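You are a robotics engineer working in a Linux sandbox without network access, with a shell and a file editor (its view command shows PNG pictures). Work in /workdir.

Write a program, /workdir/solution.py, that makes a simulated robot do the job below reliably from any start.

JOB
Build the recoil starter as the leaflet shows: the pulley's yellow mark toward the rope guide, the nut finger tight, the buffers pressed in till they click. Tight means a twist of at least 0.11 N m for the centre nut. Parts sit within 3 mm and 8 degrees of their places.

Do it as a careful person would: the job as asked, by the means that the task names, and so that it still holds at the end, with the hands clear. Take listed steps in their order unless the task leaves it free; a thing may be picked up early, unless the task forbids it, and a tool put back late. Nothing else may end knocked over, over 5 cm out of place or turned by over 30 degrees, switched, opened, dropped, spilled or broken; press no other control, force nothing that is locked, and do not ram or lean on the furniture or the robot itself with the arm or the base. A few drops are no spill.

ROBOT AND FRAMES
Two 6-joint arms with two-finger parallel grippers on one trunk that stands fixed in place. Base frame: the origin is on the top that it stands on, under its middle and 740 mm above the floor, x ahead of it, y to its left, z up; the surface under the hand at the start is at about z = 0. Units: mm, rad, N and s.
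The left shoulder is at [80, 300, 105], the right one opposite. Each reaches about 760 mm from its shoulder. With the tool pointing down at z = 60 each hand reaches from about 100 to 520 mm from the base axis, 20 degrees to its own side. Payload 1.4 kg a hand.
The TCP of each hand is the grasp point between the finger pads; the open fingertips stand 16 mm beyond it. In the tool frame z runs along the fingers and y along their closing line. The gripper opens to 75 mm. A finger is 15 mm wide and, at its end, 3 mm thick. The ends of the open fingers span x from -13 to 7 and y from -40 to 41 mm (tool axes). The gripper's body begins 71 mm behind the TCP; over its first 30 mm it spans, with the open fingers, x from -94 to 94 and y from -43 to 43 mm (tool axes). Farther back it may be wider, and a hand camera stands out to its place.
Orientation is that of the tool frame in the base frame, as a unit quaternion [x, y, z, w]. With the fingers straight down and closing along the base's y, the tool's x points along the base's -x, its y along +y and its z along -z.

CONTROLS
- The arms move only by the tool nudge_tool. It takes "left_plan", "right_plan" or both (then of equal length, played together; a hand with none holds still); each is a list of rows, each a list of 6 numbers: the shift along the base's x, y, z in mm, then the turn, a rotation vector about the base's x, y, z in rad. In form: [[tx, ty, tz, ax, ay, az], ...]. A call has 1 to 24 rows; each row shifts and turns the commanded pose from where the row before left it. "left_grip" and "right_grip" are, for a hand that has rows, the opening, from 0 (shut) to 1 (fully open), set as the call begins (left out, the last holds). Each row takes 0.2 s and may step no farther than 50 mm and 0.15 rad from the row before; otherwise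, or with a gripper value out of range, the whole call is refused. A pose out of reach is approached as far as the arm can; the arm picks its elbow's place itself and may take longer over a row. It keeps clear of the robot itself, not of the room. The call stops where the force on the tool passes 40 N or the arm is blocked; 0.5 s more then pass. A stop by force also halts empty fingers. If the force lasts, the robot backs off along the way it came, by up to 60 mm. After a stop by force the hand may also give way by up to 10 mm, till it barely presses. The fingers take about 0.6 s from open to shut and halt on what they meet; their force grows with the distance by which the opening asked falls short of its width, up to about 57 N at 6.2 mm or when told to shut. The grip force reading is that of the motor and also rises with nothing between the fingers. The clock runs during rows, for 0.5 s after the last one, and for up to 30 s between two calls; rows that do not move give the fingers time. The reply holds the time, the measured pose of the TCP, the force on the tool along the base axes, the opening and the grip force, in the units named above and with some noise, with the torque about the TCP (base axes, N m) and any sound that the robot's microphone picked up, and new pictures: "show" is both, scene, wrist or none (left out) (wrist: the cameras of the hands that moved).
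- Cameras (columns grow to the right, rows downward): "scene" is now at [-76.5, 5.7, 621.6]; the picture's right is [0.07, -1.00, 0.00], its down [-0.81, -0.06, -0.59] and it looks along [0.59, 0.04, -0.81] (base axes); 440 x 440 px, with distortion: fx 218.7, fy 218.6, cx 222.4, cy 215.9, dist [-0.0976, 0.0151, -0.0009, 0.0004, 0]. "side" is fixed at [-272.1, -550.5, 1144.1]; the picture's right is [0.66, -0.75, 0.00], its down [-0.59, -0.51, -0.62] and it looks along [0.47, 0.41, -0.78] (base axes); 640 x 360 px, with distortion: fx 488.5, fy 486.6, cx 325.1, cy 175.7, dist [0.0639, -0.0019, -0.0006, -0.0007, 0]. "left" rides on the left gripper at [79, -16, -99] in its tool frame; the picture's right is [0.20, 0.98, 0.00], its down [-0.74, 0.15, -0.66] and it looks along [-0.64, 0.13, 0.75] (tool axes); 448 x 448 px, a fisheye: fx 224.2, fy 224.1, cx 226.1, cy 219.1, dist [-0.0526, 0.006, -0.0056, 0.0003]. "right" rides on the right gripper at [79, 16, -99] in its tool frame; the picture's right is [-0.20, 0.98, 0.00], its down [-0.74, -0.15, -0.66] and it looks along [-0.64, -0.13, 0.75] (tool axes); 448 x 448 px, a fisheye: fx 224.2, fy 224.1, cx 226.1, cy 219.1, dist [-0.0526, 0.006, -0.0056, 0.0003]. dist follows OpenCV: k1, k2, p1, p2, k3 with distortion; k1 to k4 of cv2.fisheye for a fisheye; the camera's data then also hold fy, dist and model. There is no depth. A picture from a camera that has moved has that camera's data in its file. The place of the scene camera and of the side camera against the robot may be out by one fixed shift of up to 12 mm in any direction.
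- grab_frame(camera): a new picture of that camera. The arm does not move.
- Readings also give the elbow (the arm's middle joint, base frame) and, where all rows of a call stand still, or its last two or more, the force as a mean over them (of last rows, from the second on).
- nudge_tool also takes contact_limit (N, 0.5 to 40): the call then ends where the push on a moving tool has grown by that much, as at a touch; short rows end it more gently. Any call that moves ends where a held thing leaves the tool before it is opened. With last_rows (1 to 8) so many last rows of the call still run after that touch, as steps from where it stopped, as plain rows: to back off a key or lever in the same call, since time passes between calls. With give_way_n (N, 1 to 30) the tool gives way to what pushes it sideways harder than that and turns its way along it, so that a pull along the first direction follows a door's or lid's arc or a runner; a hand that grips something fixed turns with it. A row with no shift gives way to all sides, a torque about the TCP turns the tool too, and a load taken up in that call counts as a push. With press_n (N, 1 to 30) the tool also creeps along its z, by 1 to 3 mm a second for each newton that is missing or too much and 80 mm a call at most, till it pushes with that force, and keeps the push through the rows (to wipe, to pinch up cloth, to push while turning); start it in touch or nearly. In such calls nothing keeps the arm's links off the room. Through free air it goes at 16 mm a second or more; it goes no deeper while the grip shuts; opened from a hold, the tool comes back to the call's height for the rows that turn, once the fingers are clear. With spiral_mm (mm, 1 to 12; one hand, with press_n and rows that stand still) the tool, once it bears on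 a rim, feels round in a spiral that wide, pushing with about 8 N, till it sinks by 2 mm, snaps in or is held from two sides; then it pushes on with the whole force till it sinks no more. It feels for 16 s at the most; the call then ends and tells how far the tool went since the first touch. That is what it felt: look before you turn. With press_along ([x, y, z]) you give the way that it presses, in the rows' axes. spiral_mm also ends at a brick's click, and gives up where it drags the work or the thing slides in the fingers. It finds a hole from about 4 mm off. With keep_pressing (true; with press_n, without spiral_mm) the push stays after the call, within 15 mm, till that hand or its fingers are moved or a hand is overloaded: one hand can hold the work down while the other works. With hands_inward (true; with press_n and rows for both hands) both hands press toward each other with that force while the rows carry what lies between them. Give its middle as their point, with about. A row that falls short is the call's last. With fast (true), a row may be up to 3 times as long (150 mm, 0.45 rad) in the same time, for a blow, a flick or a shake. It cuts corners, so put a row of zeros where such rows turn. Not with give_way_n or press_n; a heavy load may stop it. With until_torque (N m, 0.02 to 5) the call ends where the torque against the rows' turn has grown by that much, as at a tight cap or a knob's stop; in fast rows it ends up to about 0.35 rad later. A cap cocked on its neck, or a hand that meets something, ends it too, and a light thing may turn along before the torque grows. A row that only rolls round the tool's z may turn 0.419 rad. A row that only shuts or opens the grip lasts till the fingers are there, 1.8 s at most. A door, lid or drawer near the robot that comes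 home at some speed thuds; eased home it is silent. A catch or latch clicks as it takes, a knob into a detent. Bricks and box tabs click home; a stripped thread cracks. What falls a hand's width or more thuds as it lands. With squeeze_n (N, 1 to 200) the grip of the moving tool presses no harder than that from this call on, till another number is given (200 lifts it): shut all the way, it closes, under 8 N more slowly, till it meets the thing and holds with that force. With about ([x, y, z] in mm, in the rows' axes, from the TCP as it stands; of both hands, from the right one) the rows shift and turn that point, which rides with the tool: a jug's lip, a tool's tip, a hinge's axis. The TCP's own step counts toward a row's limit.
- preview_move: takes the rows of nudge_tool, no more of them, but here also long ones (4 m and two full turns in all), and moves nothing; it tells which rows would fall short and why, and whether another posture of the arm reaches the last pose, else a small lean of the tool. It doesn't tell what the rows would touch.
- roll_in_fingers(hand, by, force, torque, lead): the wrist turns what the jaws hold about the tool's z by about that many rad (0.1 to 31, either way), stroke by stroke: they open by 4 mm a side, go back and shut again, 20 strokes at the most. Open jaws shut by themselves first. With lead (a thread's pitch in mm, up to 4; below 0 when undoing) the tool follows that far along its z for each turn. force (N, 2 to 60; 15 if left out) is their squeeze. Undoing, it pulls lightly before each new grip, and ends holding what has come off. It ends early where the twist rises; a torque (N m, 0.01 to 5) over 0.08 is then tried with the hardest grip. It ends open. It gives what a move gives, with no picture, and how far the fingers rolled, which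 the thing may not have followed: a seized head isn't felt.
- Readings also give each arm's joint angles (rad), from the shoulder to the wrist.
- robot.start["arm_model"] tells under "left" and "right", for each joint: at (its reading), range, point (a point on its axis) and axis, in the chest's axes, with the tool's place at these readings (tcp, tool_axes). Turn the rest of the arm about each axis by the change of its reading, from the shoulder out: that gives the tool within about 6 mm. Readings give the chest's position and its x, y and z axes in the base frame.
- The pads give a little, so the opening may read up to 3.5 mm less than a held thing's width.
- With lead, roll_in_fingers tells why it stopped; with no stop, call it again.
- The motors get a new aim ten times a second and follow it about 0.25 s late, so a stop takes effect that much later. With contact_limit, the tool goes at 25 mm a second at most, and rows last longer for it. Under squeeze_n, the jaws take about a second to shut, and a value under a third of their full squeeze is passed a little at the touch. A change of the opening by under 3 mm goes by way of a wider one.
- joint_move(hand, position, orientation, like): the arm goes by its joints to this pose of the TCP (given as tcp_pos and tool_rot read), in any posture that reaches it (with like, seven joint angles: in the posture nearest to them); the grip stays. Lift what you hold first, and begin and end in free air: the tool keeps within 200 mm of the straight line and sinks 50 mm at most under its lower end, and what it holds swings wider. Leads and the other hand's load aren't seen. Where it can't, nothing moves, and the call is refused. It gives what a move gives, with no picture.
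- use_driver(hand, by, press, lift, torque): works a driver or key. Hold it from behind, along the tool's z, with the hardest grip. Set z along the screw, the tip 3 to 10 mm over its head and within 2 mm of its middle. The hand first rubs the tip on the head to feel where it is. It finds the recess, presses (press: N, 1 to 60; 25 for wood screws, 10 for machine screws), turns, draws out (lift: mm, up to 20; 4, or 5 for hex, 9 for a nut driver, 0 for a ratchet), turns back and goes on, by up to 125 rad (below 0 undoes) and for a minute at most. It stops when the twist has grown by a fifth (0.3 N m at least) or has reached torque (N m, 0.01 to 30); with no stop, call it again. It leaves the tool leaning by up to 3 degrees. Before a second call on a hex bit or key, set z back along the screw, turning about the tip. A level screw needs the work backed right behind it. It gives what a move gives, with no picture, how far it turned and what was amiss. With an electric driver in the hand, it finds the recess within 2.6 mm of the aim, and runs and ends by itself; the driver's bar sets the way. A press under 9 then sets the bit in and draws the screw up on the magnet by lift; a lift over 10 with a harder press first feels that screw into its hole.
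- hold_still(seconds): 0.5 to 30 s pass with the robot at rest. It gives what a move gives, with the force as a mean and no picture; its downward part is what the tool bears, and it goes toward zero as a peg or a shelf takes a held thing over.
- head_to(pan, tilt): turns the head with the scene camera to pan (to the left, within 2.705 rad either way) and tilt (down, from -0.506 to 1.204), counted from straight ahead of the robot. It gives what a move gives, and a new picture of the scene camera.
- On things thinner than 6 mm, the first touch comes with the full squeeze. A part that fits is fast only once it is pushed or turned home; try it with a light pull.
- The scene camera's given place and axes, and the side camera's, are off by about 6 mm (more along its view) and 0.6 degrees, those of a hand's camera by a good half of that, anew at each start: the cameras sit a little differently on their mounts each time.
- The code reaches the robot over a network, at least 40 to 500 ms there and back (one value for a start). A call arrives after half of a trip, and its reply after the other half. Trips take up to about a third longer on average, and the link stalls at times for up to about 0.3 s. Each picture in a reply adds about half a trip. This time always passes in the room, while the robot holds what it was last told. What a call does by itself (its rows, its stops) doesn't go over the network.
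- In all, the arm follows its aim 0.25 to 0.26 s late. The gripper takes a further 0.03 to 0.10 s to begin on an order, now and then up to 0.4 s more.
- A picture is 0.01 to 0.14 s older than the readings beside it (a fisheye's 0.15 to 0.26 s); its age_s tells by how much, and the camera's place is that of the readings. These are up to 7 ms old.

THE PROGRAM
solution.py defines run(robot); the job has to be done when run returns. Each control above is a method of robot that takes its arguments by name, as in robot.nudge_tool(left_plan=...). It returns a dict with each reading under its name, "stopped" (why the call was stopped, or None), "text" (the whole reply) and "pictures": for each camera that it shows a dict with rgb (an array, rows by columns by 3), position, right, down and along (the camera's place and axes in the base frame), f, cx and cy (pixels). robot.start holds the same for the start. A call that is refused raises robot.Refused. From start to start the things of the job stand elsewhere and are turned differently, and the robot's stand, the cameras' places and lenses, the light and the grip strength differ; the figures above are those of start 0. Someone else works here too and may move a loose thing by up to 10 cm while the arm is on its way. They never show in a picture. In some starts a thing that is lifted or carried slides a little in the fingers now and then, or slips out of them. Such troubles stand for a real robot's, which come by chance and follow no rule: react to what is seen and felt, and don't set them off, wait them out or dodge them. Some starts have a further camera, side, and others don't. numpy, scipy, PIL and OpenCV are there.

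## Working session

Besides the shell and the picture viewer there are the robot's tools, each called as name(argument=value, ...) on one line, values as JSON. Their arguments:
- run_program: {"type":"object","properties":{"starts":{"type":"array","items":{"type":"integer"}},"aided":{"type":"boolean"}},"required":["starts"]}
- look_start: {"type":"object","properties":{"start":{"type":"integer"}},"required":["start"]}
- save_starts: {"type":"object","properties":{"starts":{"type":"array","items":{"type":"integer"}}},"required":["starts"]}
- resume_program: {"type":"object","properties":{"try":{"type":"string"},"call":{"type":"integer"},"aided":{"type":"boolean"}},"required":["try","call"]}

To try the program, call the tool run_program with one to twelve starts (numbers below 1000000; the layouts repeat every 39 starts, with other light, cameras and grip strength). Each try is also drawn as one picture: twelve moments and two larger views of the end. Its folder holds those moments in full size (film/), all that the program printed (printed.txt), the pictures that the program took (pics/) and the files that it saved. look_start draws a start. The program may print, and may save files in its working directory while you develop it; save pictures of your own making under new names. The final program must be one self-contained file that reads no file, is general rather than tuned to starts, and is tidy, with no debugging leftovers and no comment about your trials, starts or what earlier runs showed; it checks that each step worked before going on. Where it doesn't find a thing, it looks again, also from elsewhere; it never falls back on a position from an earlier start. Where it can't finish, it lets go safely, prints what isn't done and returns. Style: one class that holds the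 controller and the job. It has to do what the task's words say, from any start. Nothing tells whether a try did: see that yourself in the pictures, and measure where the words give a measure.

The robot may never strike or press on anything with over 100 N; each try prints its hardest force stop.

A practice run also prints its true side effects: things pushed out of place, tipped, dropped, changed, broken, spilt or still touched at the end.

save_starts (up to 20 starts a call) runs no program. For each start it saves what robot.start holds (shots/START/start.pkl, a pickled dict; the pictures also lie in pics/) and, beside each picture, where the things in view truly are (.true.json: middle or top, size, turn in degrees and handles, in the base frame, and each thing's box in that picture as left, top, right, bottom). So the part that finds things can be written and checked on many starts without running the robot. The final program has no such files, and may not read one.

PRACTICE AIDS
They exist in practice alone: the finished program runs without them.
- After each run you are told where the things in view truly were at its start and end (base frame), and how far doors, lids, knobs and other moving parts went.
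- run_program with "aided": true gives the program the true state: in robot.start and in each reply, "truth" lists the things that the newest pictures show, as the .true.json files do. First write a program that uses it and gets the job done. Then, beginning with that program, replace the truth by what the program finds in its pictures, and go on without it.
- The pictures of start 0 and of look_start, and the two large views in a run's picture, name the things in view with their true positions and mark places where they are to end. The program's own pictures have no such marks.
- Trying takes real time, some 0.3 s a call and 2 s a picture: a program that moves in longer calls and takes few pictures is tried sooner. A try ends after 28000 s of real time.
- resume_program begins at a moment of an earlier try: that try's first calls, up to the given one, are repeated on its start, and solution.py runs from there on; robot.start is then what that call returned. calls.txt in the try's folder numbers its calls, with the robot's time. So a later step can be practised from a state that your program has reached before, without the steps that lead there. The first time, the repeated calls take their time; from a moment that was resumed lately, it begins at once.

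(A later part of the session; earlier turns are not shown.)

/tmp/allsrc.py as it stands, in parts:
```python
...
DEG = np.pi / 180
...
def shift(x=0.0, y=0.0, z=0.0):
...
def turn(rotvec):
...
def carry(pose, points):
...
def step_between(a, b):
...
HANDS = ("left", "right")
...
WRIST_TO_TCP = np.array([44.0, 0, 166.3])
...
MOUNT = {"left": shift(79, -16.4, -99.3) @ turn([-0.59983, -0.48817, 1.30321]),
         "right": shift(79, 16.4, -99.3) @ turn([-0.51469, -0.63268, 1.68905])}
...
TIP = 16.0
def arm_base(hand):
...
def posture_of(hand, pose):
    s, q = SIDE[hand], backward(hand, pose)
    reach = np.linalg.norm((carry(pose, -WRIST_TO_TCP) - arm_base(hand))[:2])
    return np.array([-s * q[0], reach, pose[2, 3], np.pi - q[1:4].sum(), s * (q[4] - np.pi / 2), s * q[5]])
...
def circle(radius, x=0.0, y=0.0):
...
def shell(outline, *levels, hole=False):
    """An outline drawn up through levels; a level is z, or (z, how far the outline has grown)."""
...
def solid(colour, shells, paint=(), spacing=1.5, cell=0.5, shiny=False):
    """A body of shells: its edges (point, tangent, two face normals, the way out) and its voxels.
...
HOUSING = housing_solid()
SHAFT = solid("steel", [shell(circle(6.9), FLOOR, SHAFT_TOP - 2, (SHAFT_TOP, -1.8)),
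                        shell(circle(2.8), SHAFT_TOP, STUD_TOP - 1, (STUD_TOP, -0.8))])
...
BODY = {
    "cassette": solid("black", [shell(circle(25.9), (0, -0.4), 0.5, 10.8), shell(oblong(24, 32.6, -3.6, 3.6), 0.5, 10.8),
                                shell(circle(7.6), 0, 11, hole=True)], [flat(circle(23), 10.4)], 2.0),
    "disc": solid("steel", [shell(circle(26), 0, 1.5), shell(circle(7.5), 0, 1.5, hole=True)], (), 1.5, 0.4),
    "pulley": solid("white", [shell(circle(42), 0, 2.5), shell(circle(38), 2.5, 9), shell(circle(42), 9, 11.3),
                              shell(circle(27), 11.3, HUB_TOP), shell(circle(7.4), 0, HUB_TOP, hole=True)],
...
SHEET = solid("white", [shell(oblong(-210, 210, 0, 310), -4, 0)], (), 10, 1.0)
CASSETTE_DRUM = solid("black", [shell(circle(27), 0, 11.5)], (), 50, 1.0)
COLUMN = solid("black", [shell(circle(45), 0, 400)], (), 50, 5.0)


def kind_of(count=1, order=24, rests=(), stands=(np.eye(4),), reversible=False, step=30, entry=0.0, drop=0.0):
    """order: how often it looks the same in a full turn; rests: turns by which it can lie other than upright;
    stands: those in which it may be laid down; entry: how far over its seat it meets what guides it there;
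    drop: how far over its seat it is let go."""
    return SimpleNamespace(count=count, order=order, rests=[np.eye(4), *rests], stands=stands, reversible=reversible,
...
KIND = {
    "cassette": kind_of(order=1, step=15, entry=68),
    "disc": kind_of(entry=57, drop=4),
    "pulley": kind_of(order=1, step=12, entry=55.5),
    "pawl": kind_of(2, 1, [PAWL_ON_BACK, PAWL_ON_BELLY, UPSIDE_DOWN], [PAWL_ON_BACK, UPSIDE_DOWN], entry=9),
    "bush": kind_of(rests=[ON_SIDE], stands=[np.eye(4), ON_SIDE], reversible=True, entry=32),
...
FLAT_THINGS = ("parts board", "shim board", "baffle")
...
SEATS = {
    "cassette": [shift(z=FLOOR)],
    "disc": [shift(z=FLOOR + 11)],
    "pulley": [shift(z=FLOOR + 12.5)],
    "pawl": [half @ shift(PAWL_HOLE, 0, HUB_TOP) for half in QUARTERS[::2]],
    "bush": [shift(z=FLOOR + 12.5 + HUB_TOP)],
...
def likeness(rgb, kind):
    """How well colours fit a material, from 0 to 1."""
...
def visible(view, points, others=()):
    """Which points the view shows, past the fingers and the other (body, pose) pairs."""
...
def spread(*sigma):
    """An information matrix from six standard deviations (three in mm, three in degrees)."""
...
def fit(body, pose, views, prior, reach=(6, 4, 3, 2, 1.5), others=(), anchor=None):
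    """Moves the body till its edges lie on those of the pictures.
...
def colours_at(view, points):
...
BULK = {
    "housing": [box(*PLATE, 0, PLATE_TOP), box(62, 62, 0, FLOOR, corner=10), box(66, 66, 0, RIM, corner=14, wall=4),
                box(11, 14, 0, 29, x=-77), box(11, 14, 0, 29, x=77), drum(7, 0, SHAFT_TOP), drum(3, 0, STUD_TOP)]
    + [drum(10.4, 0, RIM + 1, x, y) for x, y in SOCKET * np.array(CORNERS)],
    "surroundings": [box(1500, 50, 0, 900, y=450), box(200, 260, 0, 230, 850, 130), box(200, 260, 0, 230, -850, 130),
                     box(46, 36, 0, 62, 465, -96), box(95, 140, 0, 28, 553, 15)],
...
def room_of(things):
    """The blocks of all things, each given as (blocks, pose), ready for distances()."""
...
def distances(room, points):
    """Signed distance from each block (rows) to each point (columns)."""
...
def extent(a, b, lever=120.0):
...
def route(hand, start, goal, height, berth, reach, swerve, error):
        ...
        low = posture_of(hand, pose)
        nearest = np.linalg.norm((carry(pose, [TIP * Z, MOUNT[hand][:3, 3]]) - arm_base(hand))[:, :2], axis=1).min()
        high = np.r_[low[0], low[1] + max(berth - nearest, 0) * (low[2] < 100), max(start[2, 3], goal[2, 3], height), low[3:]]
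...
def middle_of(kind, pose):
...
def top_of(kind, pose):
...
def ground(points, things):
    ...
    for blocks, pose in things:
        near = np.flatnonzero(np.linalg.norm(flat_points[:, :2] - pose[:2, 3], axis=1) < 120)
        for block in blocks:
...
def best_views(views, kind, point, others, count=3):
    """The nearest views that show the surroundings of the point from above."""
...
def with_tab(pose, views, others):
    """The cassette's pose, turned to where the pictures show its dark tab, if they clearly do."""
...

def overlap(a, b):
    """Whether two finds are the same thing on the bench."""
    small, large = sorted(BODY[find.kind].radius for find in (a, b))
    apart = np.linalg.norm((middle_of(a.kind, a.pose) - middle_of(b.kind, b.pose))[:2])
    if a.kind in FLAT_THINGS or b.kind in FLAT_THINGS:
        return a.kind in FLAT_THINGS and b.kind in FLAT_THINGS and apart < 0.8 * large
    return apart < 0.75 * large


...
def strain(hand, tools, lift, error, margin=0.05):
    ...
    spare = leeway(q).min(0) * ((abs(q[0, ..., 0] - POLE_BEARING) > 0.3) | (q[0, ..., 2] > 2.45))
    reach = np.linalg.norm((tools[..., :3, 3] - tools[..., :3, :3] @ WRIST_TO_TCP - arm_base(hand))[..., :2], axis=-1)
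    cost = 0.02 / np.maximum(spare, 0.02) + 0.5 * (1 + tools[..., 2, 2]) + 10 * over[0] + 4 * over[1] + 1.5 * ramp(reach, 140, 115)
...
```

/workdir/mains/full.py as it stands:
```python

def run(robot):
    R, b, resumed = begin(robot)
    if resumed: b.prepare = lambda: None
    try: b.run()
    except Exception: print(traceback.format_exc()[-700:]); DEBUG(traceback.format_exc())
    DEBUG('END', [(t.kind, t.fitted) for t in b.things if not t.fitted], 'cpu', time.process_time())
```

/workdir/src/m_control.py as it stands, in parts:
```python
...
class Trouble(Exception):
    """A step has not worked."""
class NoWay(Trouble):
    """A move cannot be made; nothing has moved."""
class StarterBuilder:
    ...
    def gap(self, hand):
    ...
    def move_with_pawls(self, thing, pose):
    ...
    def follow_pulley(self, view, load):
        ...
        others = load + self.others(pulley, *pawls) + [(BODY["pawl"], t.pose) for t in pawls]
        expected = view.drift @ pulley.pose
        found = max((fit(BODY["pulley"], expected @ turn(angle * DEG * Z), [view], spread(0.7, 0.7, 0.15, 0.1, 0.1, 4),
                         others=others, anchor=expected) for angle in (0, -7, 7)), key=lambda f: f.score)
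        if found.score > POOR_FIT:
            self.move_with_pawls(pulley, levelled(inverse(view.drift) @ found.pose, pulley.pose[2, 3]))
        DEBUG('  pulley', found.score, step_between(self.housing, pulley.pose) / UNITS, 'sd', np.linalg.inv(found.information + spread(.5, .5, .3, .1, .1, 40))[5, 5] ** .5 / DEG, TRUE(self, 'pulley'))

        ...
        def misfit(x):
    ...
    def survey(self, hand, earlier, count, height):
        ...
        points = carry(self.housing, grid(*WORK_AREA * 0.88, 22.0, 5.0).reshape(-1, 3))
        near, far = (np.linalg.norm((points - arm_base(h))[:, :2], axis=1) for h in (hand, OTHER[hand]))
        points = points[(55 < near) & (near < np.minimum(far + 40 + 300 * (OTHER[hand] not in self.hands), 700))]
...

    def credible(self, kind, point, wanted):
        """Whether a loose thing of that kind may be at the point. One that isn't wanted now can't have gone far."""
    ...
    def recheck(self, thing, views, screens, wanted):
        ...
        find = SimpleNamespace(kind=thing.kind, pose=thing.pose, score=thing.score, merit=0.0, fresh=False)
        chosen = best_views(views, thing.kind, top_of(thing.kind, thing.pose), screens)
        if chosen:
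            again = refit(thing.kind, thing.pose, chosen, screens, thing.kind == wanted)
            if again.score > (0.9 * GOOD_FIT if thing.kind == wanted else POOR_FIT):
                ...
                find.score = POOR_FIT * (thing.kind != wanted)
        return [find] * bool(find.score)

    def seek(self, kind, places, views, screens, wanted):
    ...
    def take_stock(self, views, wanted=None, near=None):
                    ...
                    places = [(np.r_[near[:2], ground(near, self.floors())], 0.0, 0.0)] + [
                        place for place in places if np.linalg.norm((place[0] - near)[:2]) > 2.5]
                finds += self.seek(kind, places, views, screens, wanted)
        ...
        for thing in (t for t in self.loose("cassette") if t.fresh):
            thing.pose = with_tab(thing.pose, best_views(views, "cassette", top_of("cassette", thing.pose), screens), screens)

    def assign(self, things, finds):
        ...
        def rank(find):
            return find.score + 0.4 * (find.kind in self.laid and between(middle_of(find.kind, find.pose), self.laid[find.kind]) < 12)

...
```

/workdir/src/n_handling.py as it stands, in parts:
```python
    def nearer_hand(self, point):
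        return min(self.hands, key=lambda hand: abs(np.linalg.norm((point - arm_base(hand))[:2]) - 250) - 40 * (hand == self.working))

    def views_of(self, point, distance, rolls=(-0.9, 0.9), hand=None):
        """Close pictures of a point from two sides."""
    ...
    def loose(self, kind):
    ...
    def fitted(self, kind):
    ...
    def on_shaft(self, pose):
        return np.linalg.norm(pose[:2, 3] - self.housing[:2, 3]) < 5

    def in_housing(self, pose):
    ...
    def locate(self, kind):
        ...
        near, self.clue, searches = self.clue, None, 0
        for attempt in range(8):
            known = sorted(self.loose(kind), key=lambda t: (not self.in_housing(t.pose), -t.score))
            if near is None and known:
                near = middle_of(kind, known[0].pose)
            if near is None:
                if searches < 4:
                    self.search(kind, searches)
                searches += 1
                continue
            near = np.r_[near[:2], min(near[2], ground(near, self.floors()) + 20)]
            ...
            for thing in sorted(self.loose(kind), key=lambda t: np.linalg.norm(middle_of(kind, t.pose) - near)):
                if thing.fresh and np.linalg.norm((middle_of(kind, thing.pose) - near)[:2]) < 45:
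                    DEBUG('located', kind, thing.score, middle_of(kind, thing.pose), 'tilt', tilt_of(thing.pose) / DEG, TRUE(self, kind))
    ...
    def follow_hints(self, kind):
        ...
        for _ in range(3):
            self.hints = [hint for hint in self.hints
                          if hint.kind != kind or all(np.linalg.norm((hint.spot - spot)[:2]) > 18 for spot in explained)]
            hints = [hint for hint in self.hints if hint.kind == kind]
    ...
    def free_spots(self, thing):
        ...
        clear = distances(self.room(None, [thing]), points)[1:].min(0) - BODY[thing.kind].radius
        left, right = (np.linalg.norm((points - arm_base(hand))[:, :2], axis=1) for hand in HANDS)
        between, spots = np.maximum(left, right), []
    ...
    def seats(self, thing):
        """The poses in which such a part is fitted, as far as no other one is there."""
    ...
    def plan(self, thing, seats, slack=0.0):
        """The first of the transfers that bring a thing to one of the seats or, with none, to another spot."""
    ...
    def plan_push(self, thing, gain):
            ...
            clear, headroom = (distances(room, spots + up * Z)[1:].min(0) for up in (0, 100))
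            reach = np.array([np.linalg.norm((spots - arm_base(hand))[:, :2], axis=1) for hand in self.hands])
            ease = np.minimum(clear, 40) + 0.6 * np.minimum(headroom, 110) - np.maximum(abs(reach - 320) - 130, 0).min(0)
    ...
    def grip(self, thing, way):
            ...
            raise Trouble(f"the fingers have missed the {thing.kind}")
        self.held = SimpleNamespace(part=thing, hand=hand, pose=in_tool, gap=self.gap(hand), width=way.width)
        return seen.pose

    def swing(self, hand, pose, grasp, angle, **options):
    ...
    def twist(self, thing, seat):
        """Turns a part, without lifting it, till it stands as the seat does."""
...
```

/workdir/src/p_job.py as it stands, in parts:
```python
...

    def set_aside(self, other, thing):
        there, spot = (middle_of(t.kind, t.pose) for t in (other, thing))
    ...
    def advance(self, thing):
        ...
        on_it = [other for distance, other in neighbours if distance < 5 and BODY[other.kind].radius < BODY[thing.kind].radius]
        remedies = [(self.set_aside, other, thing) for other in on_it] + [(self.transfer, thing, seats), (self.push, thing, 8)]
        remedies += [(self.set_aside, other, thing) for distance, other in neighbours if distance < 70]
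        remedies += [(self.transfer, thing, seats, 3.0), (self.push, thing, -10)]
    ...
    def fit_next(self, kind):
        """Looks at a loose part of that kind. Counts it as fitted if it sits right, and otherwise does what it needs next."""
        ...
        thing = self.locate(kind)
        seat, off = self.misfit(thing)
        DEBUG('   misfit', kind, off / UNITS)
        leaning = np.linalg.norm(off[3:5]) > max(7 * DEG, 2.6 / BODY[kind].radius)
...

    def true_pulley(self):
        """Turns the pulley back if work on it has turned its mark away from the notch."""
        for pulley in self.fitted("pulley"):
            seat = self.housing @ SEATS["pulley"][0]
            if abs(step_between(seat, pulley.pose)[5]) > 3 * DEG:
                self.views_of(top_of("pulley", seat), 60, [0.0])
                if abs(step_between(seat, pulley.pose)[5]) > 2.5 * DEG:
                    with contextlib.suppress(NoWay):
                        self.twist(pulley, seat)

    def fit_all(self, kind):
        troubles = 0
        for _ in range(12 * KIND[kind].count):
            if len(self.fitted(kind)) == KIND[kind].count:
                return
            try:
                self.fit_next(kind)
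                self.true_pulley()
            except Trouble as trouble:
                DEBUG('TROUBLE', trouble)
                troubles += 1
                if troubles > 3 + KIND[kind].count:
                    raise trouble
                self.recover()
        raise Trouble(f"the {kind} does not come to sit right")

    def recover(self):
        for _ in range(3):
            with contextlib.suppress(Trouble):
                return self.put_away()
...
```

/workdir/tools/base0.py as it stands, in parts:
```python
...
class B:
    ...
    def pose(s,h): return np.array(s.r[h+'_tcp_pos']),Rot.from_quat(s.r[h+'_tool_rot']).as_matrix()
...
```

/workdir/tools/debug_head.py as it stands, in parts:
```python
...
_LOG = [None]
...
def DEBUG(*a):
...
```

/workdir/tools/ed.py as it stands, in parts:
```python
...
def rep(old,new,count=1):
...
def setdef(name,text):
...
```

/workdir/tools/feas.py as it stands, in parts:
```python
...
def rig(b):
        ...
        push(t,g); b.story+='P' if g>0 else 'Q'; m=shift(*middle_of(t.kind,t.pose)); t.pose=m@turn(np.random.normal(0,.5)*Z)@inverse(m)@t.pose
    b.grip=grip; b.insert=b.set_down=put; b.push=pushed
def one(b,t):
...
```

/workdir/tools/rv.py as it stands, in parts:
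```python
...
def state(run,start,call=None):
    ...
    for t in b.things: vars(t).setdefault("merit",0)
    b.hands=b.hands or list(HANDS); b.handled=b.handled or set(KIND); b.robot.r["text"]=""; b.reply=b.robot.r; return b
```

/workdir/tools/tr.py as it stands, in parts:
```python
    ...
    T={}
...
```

```bash
cd /workdir && cat > /tmp/e.py <<'E'
from ed import *
after('heading','''
def apart(a, b):
    """The distance between points, seen from above."""
    return np.linalg.norm(np.asarray(a)[..., :2] - np.asarray(b)[..., :2], axis=-1)
''')
setdef('credible','''
    def suspect(self, kind, point):
        """Whether what looks like such a part at that point has twice failed to let itself be gripped."""
        return sum(other == kind and apart(spot, point) < 12 for other, spot in self.suspects) > 1

    def credible(self, kind, point, wanted):
        """Whether a loose thing of that kind may be at the point. One that isn't wanted now can't have gone far."""
        def nearest(things):
            return min((apart(middle_of(kind, t.pose), point) for t in things), default=np.inf)

        if (nearest(self.fitted(kind)) < 12 or self.suspect(kind, point) or min(apart(arm_base(h), point) for h in HANDS) < 60
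                or distances(room_of([(BULK["surroundings"], self.housing)]), point[None]).min() < 0):
            return False
        if self.in_housing(shift(*point)):
            return kind == wanted and kind in self.handled
        return kind == wanted or len(self.loose(kind) + self.fitted(kind)) < KIND[kind].count or nearest(self.loose(kind)) < 130
''')
rep('between(middle_of(find.kind, find.pose), self.laid','apart(middle_of(find.kind, find.pose), self.laid')
rep('''        return [find] * bool(find.score)
''','''        return [find] if find.score and not self.suspect(find.kind, middle_of(find.kind, find.pose)) else []
''')
rep('np.linalg.norm((carry(pose, -WRIST_TO_TCP) - arm_base(hand))[:2])','apart(carry(pose, -WRIST_TO_TCP), arm_base(hand))')
setdef('overlap','''
def overlap(a, b):
    """Whether two finds are the same thing on the bench."""
    share = apart(middle_of(a.kind, a.pose), middle_of(b.kind, b.pose)) / max(BODY[find.kind].radius for find in (a, b))
    if a.kind in FLAT_THINGS or b.kind in FLAT_THINGS:
        return a.kind in FLAT_THINGS and b.kind in FLAT_THINGS and share < 0.8
    return share < 0.75
''')
rep('np.linalg.norm((place[0] - near)[:2])','apart(place[0], near)')
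rep('np.linalg.norm((point - arm_base(hand))[:2])','apart(point, arm_base(hand))')
rep('np.linalg.norm(pose[:2, 3] - self.housing[:2, 3])','apart(pose[:, 3], self.housing[:, 3])')
rep('np.linalg.norm((middle_of(kind, thing.pose) - near)[:2])','apart(middle_of(kind, thing.pose), near)')
rep('''[hint for hint in self.hints
                          if hint.kind != kind or all(np.linalg.norm((hint.spot - spot)[:2]) > 18 for spot in explained)]''','''[hint for hint in self.hints if hint.kind != kind or all(apart(hint.spot, spot) > 18 for spot in explained)]''')
rep('np.linalg.norm((points - arm_base(hand))[:, :2], axis=1)','apart(points, arm_base(hand))')
rep('np.linalg.norm((points - arm_base(h))[:, :2], axis=1)','apart(points, arm_base(h))')
rep('np.linalg.norm((spots - arm_base(hand))[:, :2], axis=1)','apart(spots, arm_base(hand))')
rep('np.linalg.norm((carry(pose, [TIP * Z, MOUNT[hand][:3, 3]]) - arm_base(hand))[:, :2], axis=1)','apart(carry(pose, [TIP * Z, MOUNT[hand][:3, 3]]), arm_base(hand))')
rep('np.linalg.norm((tools[..., :3, 3] - tools[..., :3, :3] @ WRIST_TO_TCP - arm_base(hand))[..., :2], axis=-1)','apart(tools[..., :3, 3] - tools[..., :3, :3] @ WRIST_TO_TCP, arm_base(hand))')
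rep('np.linalg.norm(flat_points[:, :2] - pose[:2, 3], axis=1)','apart(flat_points, pose[:, 3])')
rep('''            if near is None:
                if searches < 4:
''','''            if near is None:
                if searches == 2:
                    self.suspects.clear()
                if searches < 4:
''')
rep('for attempt in range(8):\n            known','for attempt in range(12):\n            known')
rep('''        self.held = SimpleNamespace(part=thing, hand=hand, pose=in_tool, gap=self.gap(hand), width=way.width)
''','''        self.held = SimpleNamespace(part=thing, hand=hand, pose=in_tool, gap=self.gap(hand), width=way.width)
        self.suspects.clear()
''')
rep('''        seat, off = self.misfit(thing)
        DEBUG('   misfit\'''','''        if BODY[kind].shiny:
            self.suspects.append((kind, middle_of(kind, thing.pose)))
        seat, off = self.misfit(thing)
        DEBUG('   misfit\'''')
setdef('with_tab','''
def by_its_mark(kind, pose, views, others):
    """The pose of the cassette or the pulley, turned to where the pictures show its tab or mark, if they clearly do."""
    (colour, mark, drum), yaws = MARKS[kind], np.arange(360) * DEG
    points = np.array([carry(pose @ turn(yaw * Z), mark) for yaw in yaws])
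    like, count = np.zeros((2, len(yaws)))
    for view in views:
        seen = visible(view, points.reshape(-1, 3), [(drum, pose), *others]).reshape(points.shape[:2])
        like, count = like + (seen * likeness(colours_at(view, points)[0], colour)).sum(1), count + seen.sum(1)
    share = ndimage.gaussian_filter1d(like / (count + 6), 1.5, mode="wrap")
    return pose @ turn(yaws[share.argmax()] * Z) if share.max() > np.percentile(share, 75) + 0.3 else pose
''')
rep('''COLUMN = solid("black", [shell(circle(45), 0, 400)], (), 50, 5.0)
''','''COLUMN = solid("black", [shell(circle(45), 0, 400)], (), 50, 5.0)

# What shows how a round part is turned: its colour, points on it, and the body that can hide them.
MARKS = {"cassette": ("black", np.array([*itertools.product((28.5, 30.2, 32), np.linspace(-3.2, 3.2, 5), (4, 7, 10))]),
                      solid("black", [shell(circle(27), 0, 11.5)], (), 50, 1.0)),
         "pulley": ("yellow", np.array([*itertools.product((-2.5, 0, 2.5), np.linspace(-40, -30, 6), [11.8])]), BODY["pulley"])}
''')
rep('''CASSETTE_DRUM = solid("black", [shell(circle(27), 0, 11.5)], (), 50, 1.0)
''','')
rep('''            thing.pose = with_tab(thing.pose, best_views(views, "cassette", top_of("cassette", thing.pose), screens), screens)
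''','''            chosen = best_views(views, thing.kind, top_of(thing.kind, thing.pose), screens)
            thing.pose = by_its_mark(thing.kind, thing.pose, chosen, screens)
''')
E
./py /tmp/e.py; cat > /tmp/m.py <<'E'
from rv import *
import dev
for r,s in [(42,40),(42,46),(42,10),(42,66),(42,63),(41,5),(41,12)]:
    b=state(r,s); out=[]
    try: V=views(r,s,330)
    except Exception as e: print(r,s,e); continue
    for v in V:
        T={NAME.get(t['name'],t['name']):t for t in v.truth or []}
        if 'pulley' not in T or extent(v.pose,b.housing,0)>270 or T['pulley']['centre'][2]<45: continue
        hy=-90
        true=b.housing@SEATS['pulley'][0]@turn((T['pulley']['yaw']-hy)*DEG*Z)
        others=[(x,b.housing) for x in (HOUSING,SHAFT)]+[(BODY[k],b.housing@SEATS[k][0]) for k in ('retainer','baffle') if k in T and T[k]['centre'][2]>50]
        p0=true@turn(3*Z)
        p=by_its_mark('pulley',p0,[v],others)
        out.append('.' if p is p0 else '%d'%round(step_between(true,p)[5]/DEG)+('@%d'%v.call if abs(step_between(true,p)[5])>.15 else ''))
    print(r,s,*out)
E
./py /tmp/m.py
```

```text
42 40 -1 1 . . . . 1 -1 -2 -1 -1 0 . 0 -1 -2 1 . -1 0 -3 . 2 2 0 1 1 1 0 . . -2 -1 -1 -1 -1 -1 0 2 3 1 . 1 1 1 . . 0 2 3 1 1 -1 1 . 2 . 0 1 . -1 1 . 3 1 1 3 1 0 2 0 2 1 -1 . . 1 0 . 0 1 . 1 0 1 1 1 0 2 . 1 1 1 1 . 1 0 2 1 1 . . . . . . 0 1 . 2 2 1 2 1 1 . . . 0 2 0 1 2 1 2 0 . . . . 2 . 0 . 1 .
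42 46 0 1 -1 . 1 -1 1 2 . -3 1 . . 2 1 -1 -1 1 0 -1 . -2 -2 0 . . -1 -1 0 . 0 1 2 0 0 -2 0 . 2 1 1 0 . . . . . . . . . . . . . . . . . . . 1 1 . . . . . . . . . . . . .
42 10 -2 -2 0 . . 0 -1 0 . 1 7 -1 0 . . 1 . -1 -1 . 0 -11@521 1 2 0 -2 0 1 0 . -1 -1 0 1 0 1 1 1 -1 . -1 0 -1 0 0 0 . . . -1 -1 0 -1 -1 -1 -1 . . . -1 -3 0 . 1 -1 . . . . . . . . . . . . 0 . . . . . . . . . . . . . . . . . . . . . . . . . . . . . . . . . .
42 66 1 1 . -1 1 -1 1 0 0 0 1 . -1 0 3 1 0 -1 2 . -1 0 0 0 -1 -1 . . -1 -1 -1 -1 0 0 1 -1 0 2 0 -2 0 . . -1 . -1 1 . 1 -1 3 3 . . -2 1 0 . . -2 0 . 1 . . 1 0 -1 0 0 . . . . -1 -1 0 -1 . . . . . . . . . . . . . . . . . . . . . . .
42 63 1 1 . 0 -1 1 0 0 -2 1 . 1 -1 . . 0 -1 0 0 1 0 0 1 0 0 1 0 0 0 1 0 -3 -1 2 -1 -1 1 2 . . -2 -2 1 1 1 1 -2 2 3 1 0 . . . . . . . . . 1 . . . . . . . . . . 0 . .
41 5 . . 1 1 3 . 1 0 . 0 0 0 . -1 -1 1 1 1 1 . 2 1 . 1 . . 1 . -3 -1 . . . . 0 0 0 -1 1 1 1 2 1 1 1 1 1 -1 1 1 0 -1 1 1 . 2 1 2 2 1 0 1 1 -1 -3 -1 -1 2 . . . . . . . . . . . . . . . . . . 0 . . . .
41 12 . -3 0 . . . . . . 0 3 2 . -1 0 2 1 0 . 0 . . . . -2 -2 -2 -3 -2 -2 -1 -3 -3 -1 . . . -2 0 -2 . . . . -4 -1 -4 . . -4 -1 -1 -1 -1 . . -2 -2 -1 . . . . . . . . . . . . . . . . . . . . . . -1 .
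```

```bash
cd /workdir && cat > /tmp/e.py <<'E'
from ed import *
rep('''        expected = view.drift @ pulley.pose
        found = max((fit(BODY["pulley"], expected @ turn(angle * DEG * Z), [view], spread(0.7, 0.7, 0.15, 0.1, 0.1, 4),
''','''        expected = view.drift @ pulley.pose
        marked = by_its_mark("pulley", expected, [view], others)
        if abs(step_between(expected, marked)[5]) > 8 * DEG:
            expected = marked
        found = max((fit(BODY["pulley"], expected @ turn(angle * DEG * Z), [view], spread(0.7, 0.7, 0.15, 0.1, 0.1, 4),
''')
setdef('true_pulley','''
    def true_pulley(self):
        """Turns the pulley back if work on it has turned its mark away from the notch."""
        pulley, seat = self.fitted("pulley")[0], self.housing @ SEATS["pulley"][0]
        limit = (4.5 if self.fitted("baffle") else 3) * DEG
        for _ in range(3):
            if abs(step_between(pulley.pose, seat)[5]) > limit:
                self.views_of(top_of("pulley", seat), 60)
            angle = np.clip(step_between(pulley.pose, seat)[5], -1.8, 1.8)
            if abs(angle) > limit:
                with contextlib.suppress(NoWay):
                    self.twist(pulley, pulley.pose @ turn(angle * Z))
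''')
after('set_aside','''
    def offer_hole(self, pawl):
        """Turns the pulley till the pawl can be brought to a free hole in it."""
        pulley = self.fitted("pulley")[0]
        self.plan(pawl, [])
        before = pulley.pose
        for pose in (before @ turn(angle * DEG * Z) for angle in (45, -45, 90, -90)):
            self.move_with_pawls(pulley, pose)
            try:
                self.plan(pawl, self.seats(pawl))
            except NoWay:
                continue
            finally:
                self.move_with_pawls(pulley, before)
            return self.twist(pulley, pose)
        raise NoWay("no hole of the pulley can be reached")
''')
rep('''+ [(self.transfer, thing, seats), (self.push, thing, 8)]
''','''+ [(self.transfer, thing, seats)]
        remedies += [(self.offer_hole, thing)] * (thing.kind == "pawl") + [(self.push, thing, 8)]
''')
setdef('fit_all','''
    def fit_all(self, kind):
        troubles = 0
        for _ in range(12 + 10 * KIND[kind].count):
            try:
                if len(self.fitted(kind)) < KIND[kind].count:
                    self.fit_next(kind)
                if len(self.fitted("pawl")) == 2:
                    self.true_pulley()
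                if len(self.fitted(kind)) == KIND[kind].count:
                    return
            except Trouble as trouble:
                DEBUG('TROUBLE', trouble)
                troubles += 1
                if troubles > 6 + 2 * KIND[kind].count:
                    raise trouble
                self.recover()
        raise Trouble(f"the {kind} does not come to sit right")
''')
E
./py /tmp/e.py; grep -n 'twist' tools/feas.py; python3 - <<'E'
s=open('/workdir/tools/feas.py').read()
s=s.replace("    b.grip=grip;","    def tw(t,p): b.plan(t,[p]); b.move_with_pawls(t,p); b.story+='T'\n    b.twist=tw; b.grip=grip;")
open('/workdir/tools/feas.py','w').write(s)
E
time K=pawl ./py tools/feas.py 16; cat > /tmp/t.py <<'E'
from feas import *
dev._LOG[0]=open('v/log.txt','w')
for r,s,c,k in [(42,55,445,'pawl'),(42,69,446,'pawl')]:
    b=state(r,s,c); b.laid={}; b.suspects=[]; rig(b); t0=time.time()
    t=[t for t in b.loose(k)][0]
    print(r,s,one(b,t),b.story,time.time()-t0)
E
./py /tmp/t.py
```

```text
16 15s pawl[606, -379]:PTrr 28
42 55 ['pawl[564, -377]:PTrr'] PTrr 7.869833469390869
42 69 [] rr 6.122844219207764
real	0m15.403s
user	0m15.347s
sys	0m0.048s
```

```bash
cd /workdir && sed -i 's/    b.hands=b.hands or list(HANDS);/    b.hands=b.hands or list(HANDS); vars(b).setdefault("laid",{}); vars(b).setdefault("suspects",[]);/' tools/rv.py && ./build mains/full.py && python3 -m pyflakes solution.py 2>/dev/null | head; cp -r src data/src_run43; df -h . | tail -1
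```

```text
2339 solution.py
/dev/vda        252G  5.2G   76G   7% /
```

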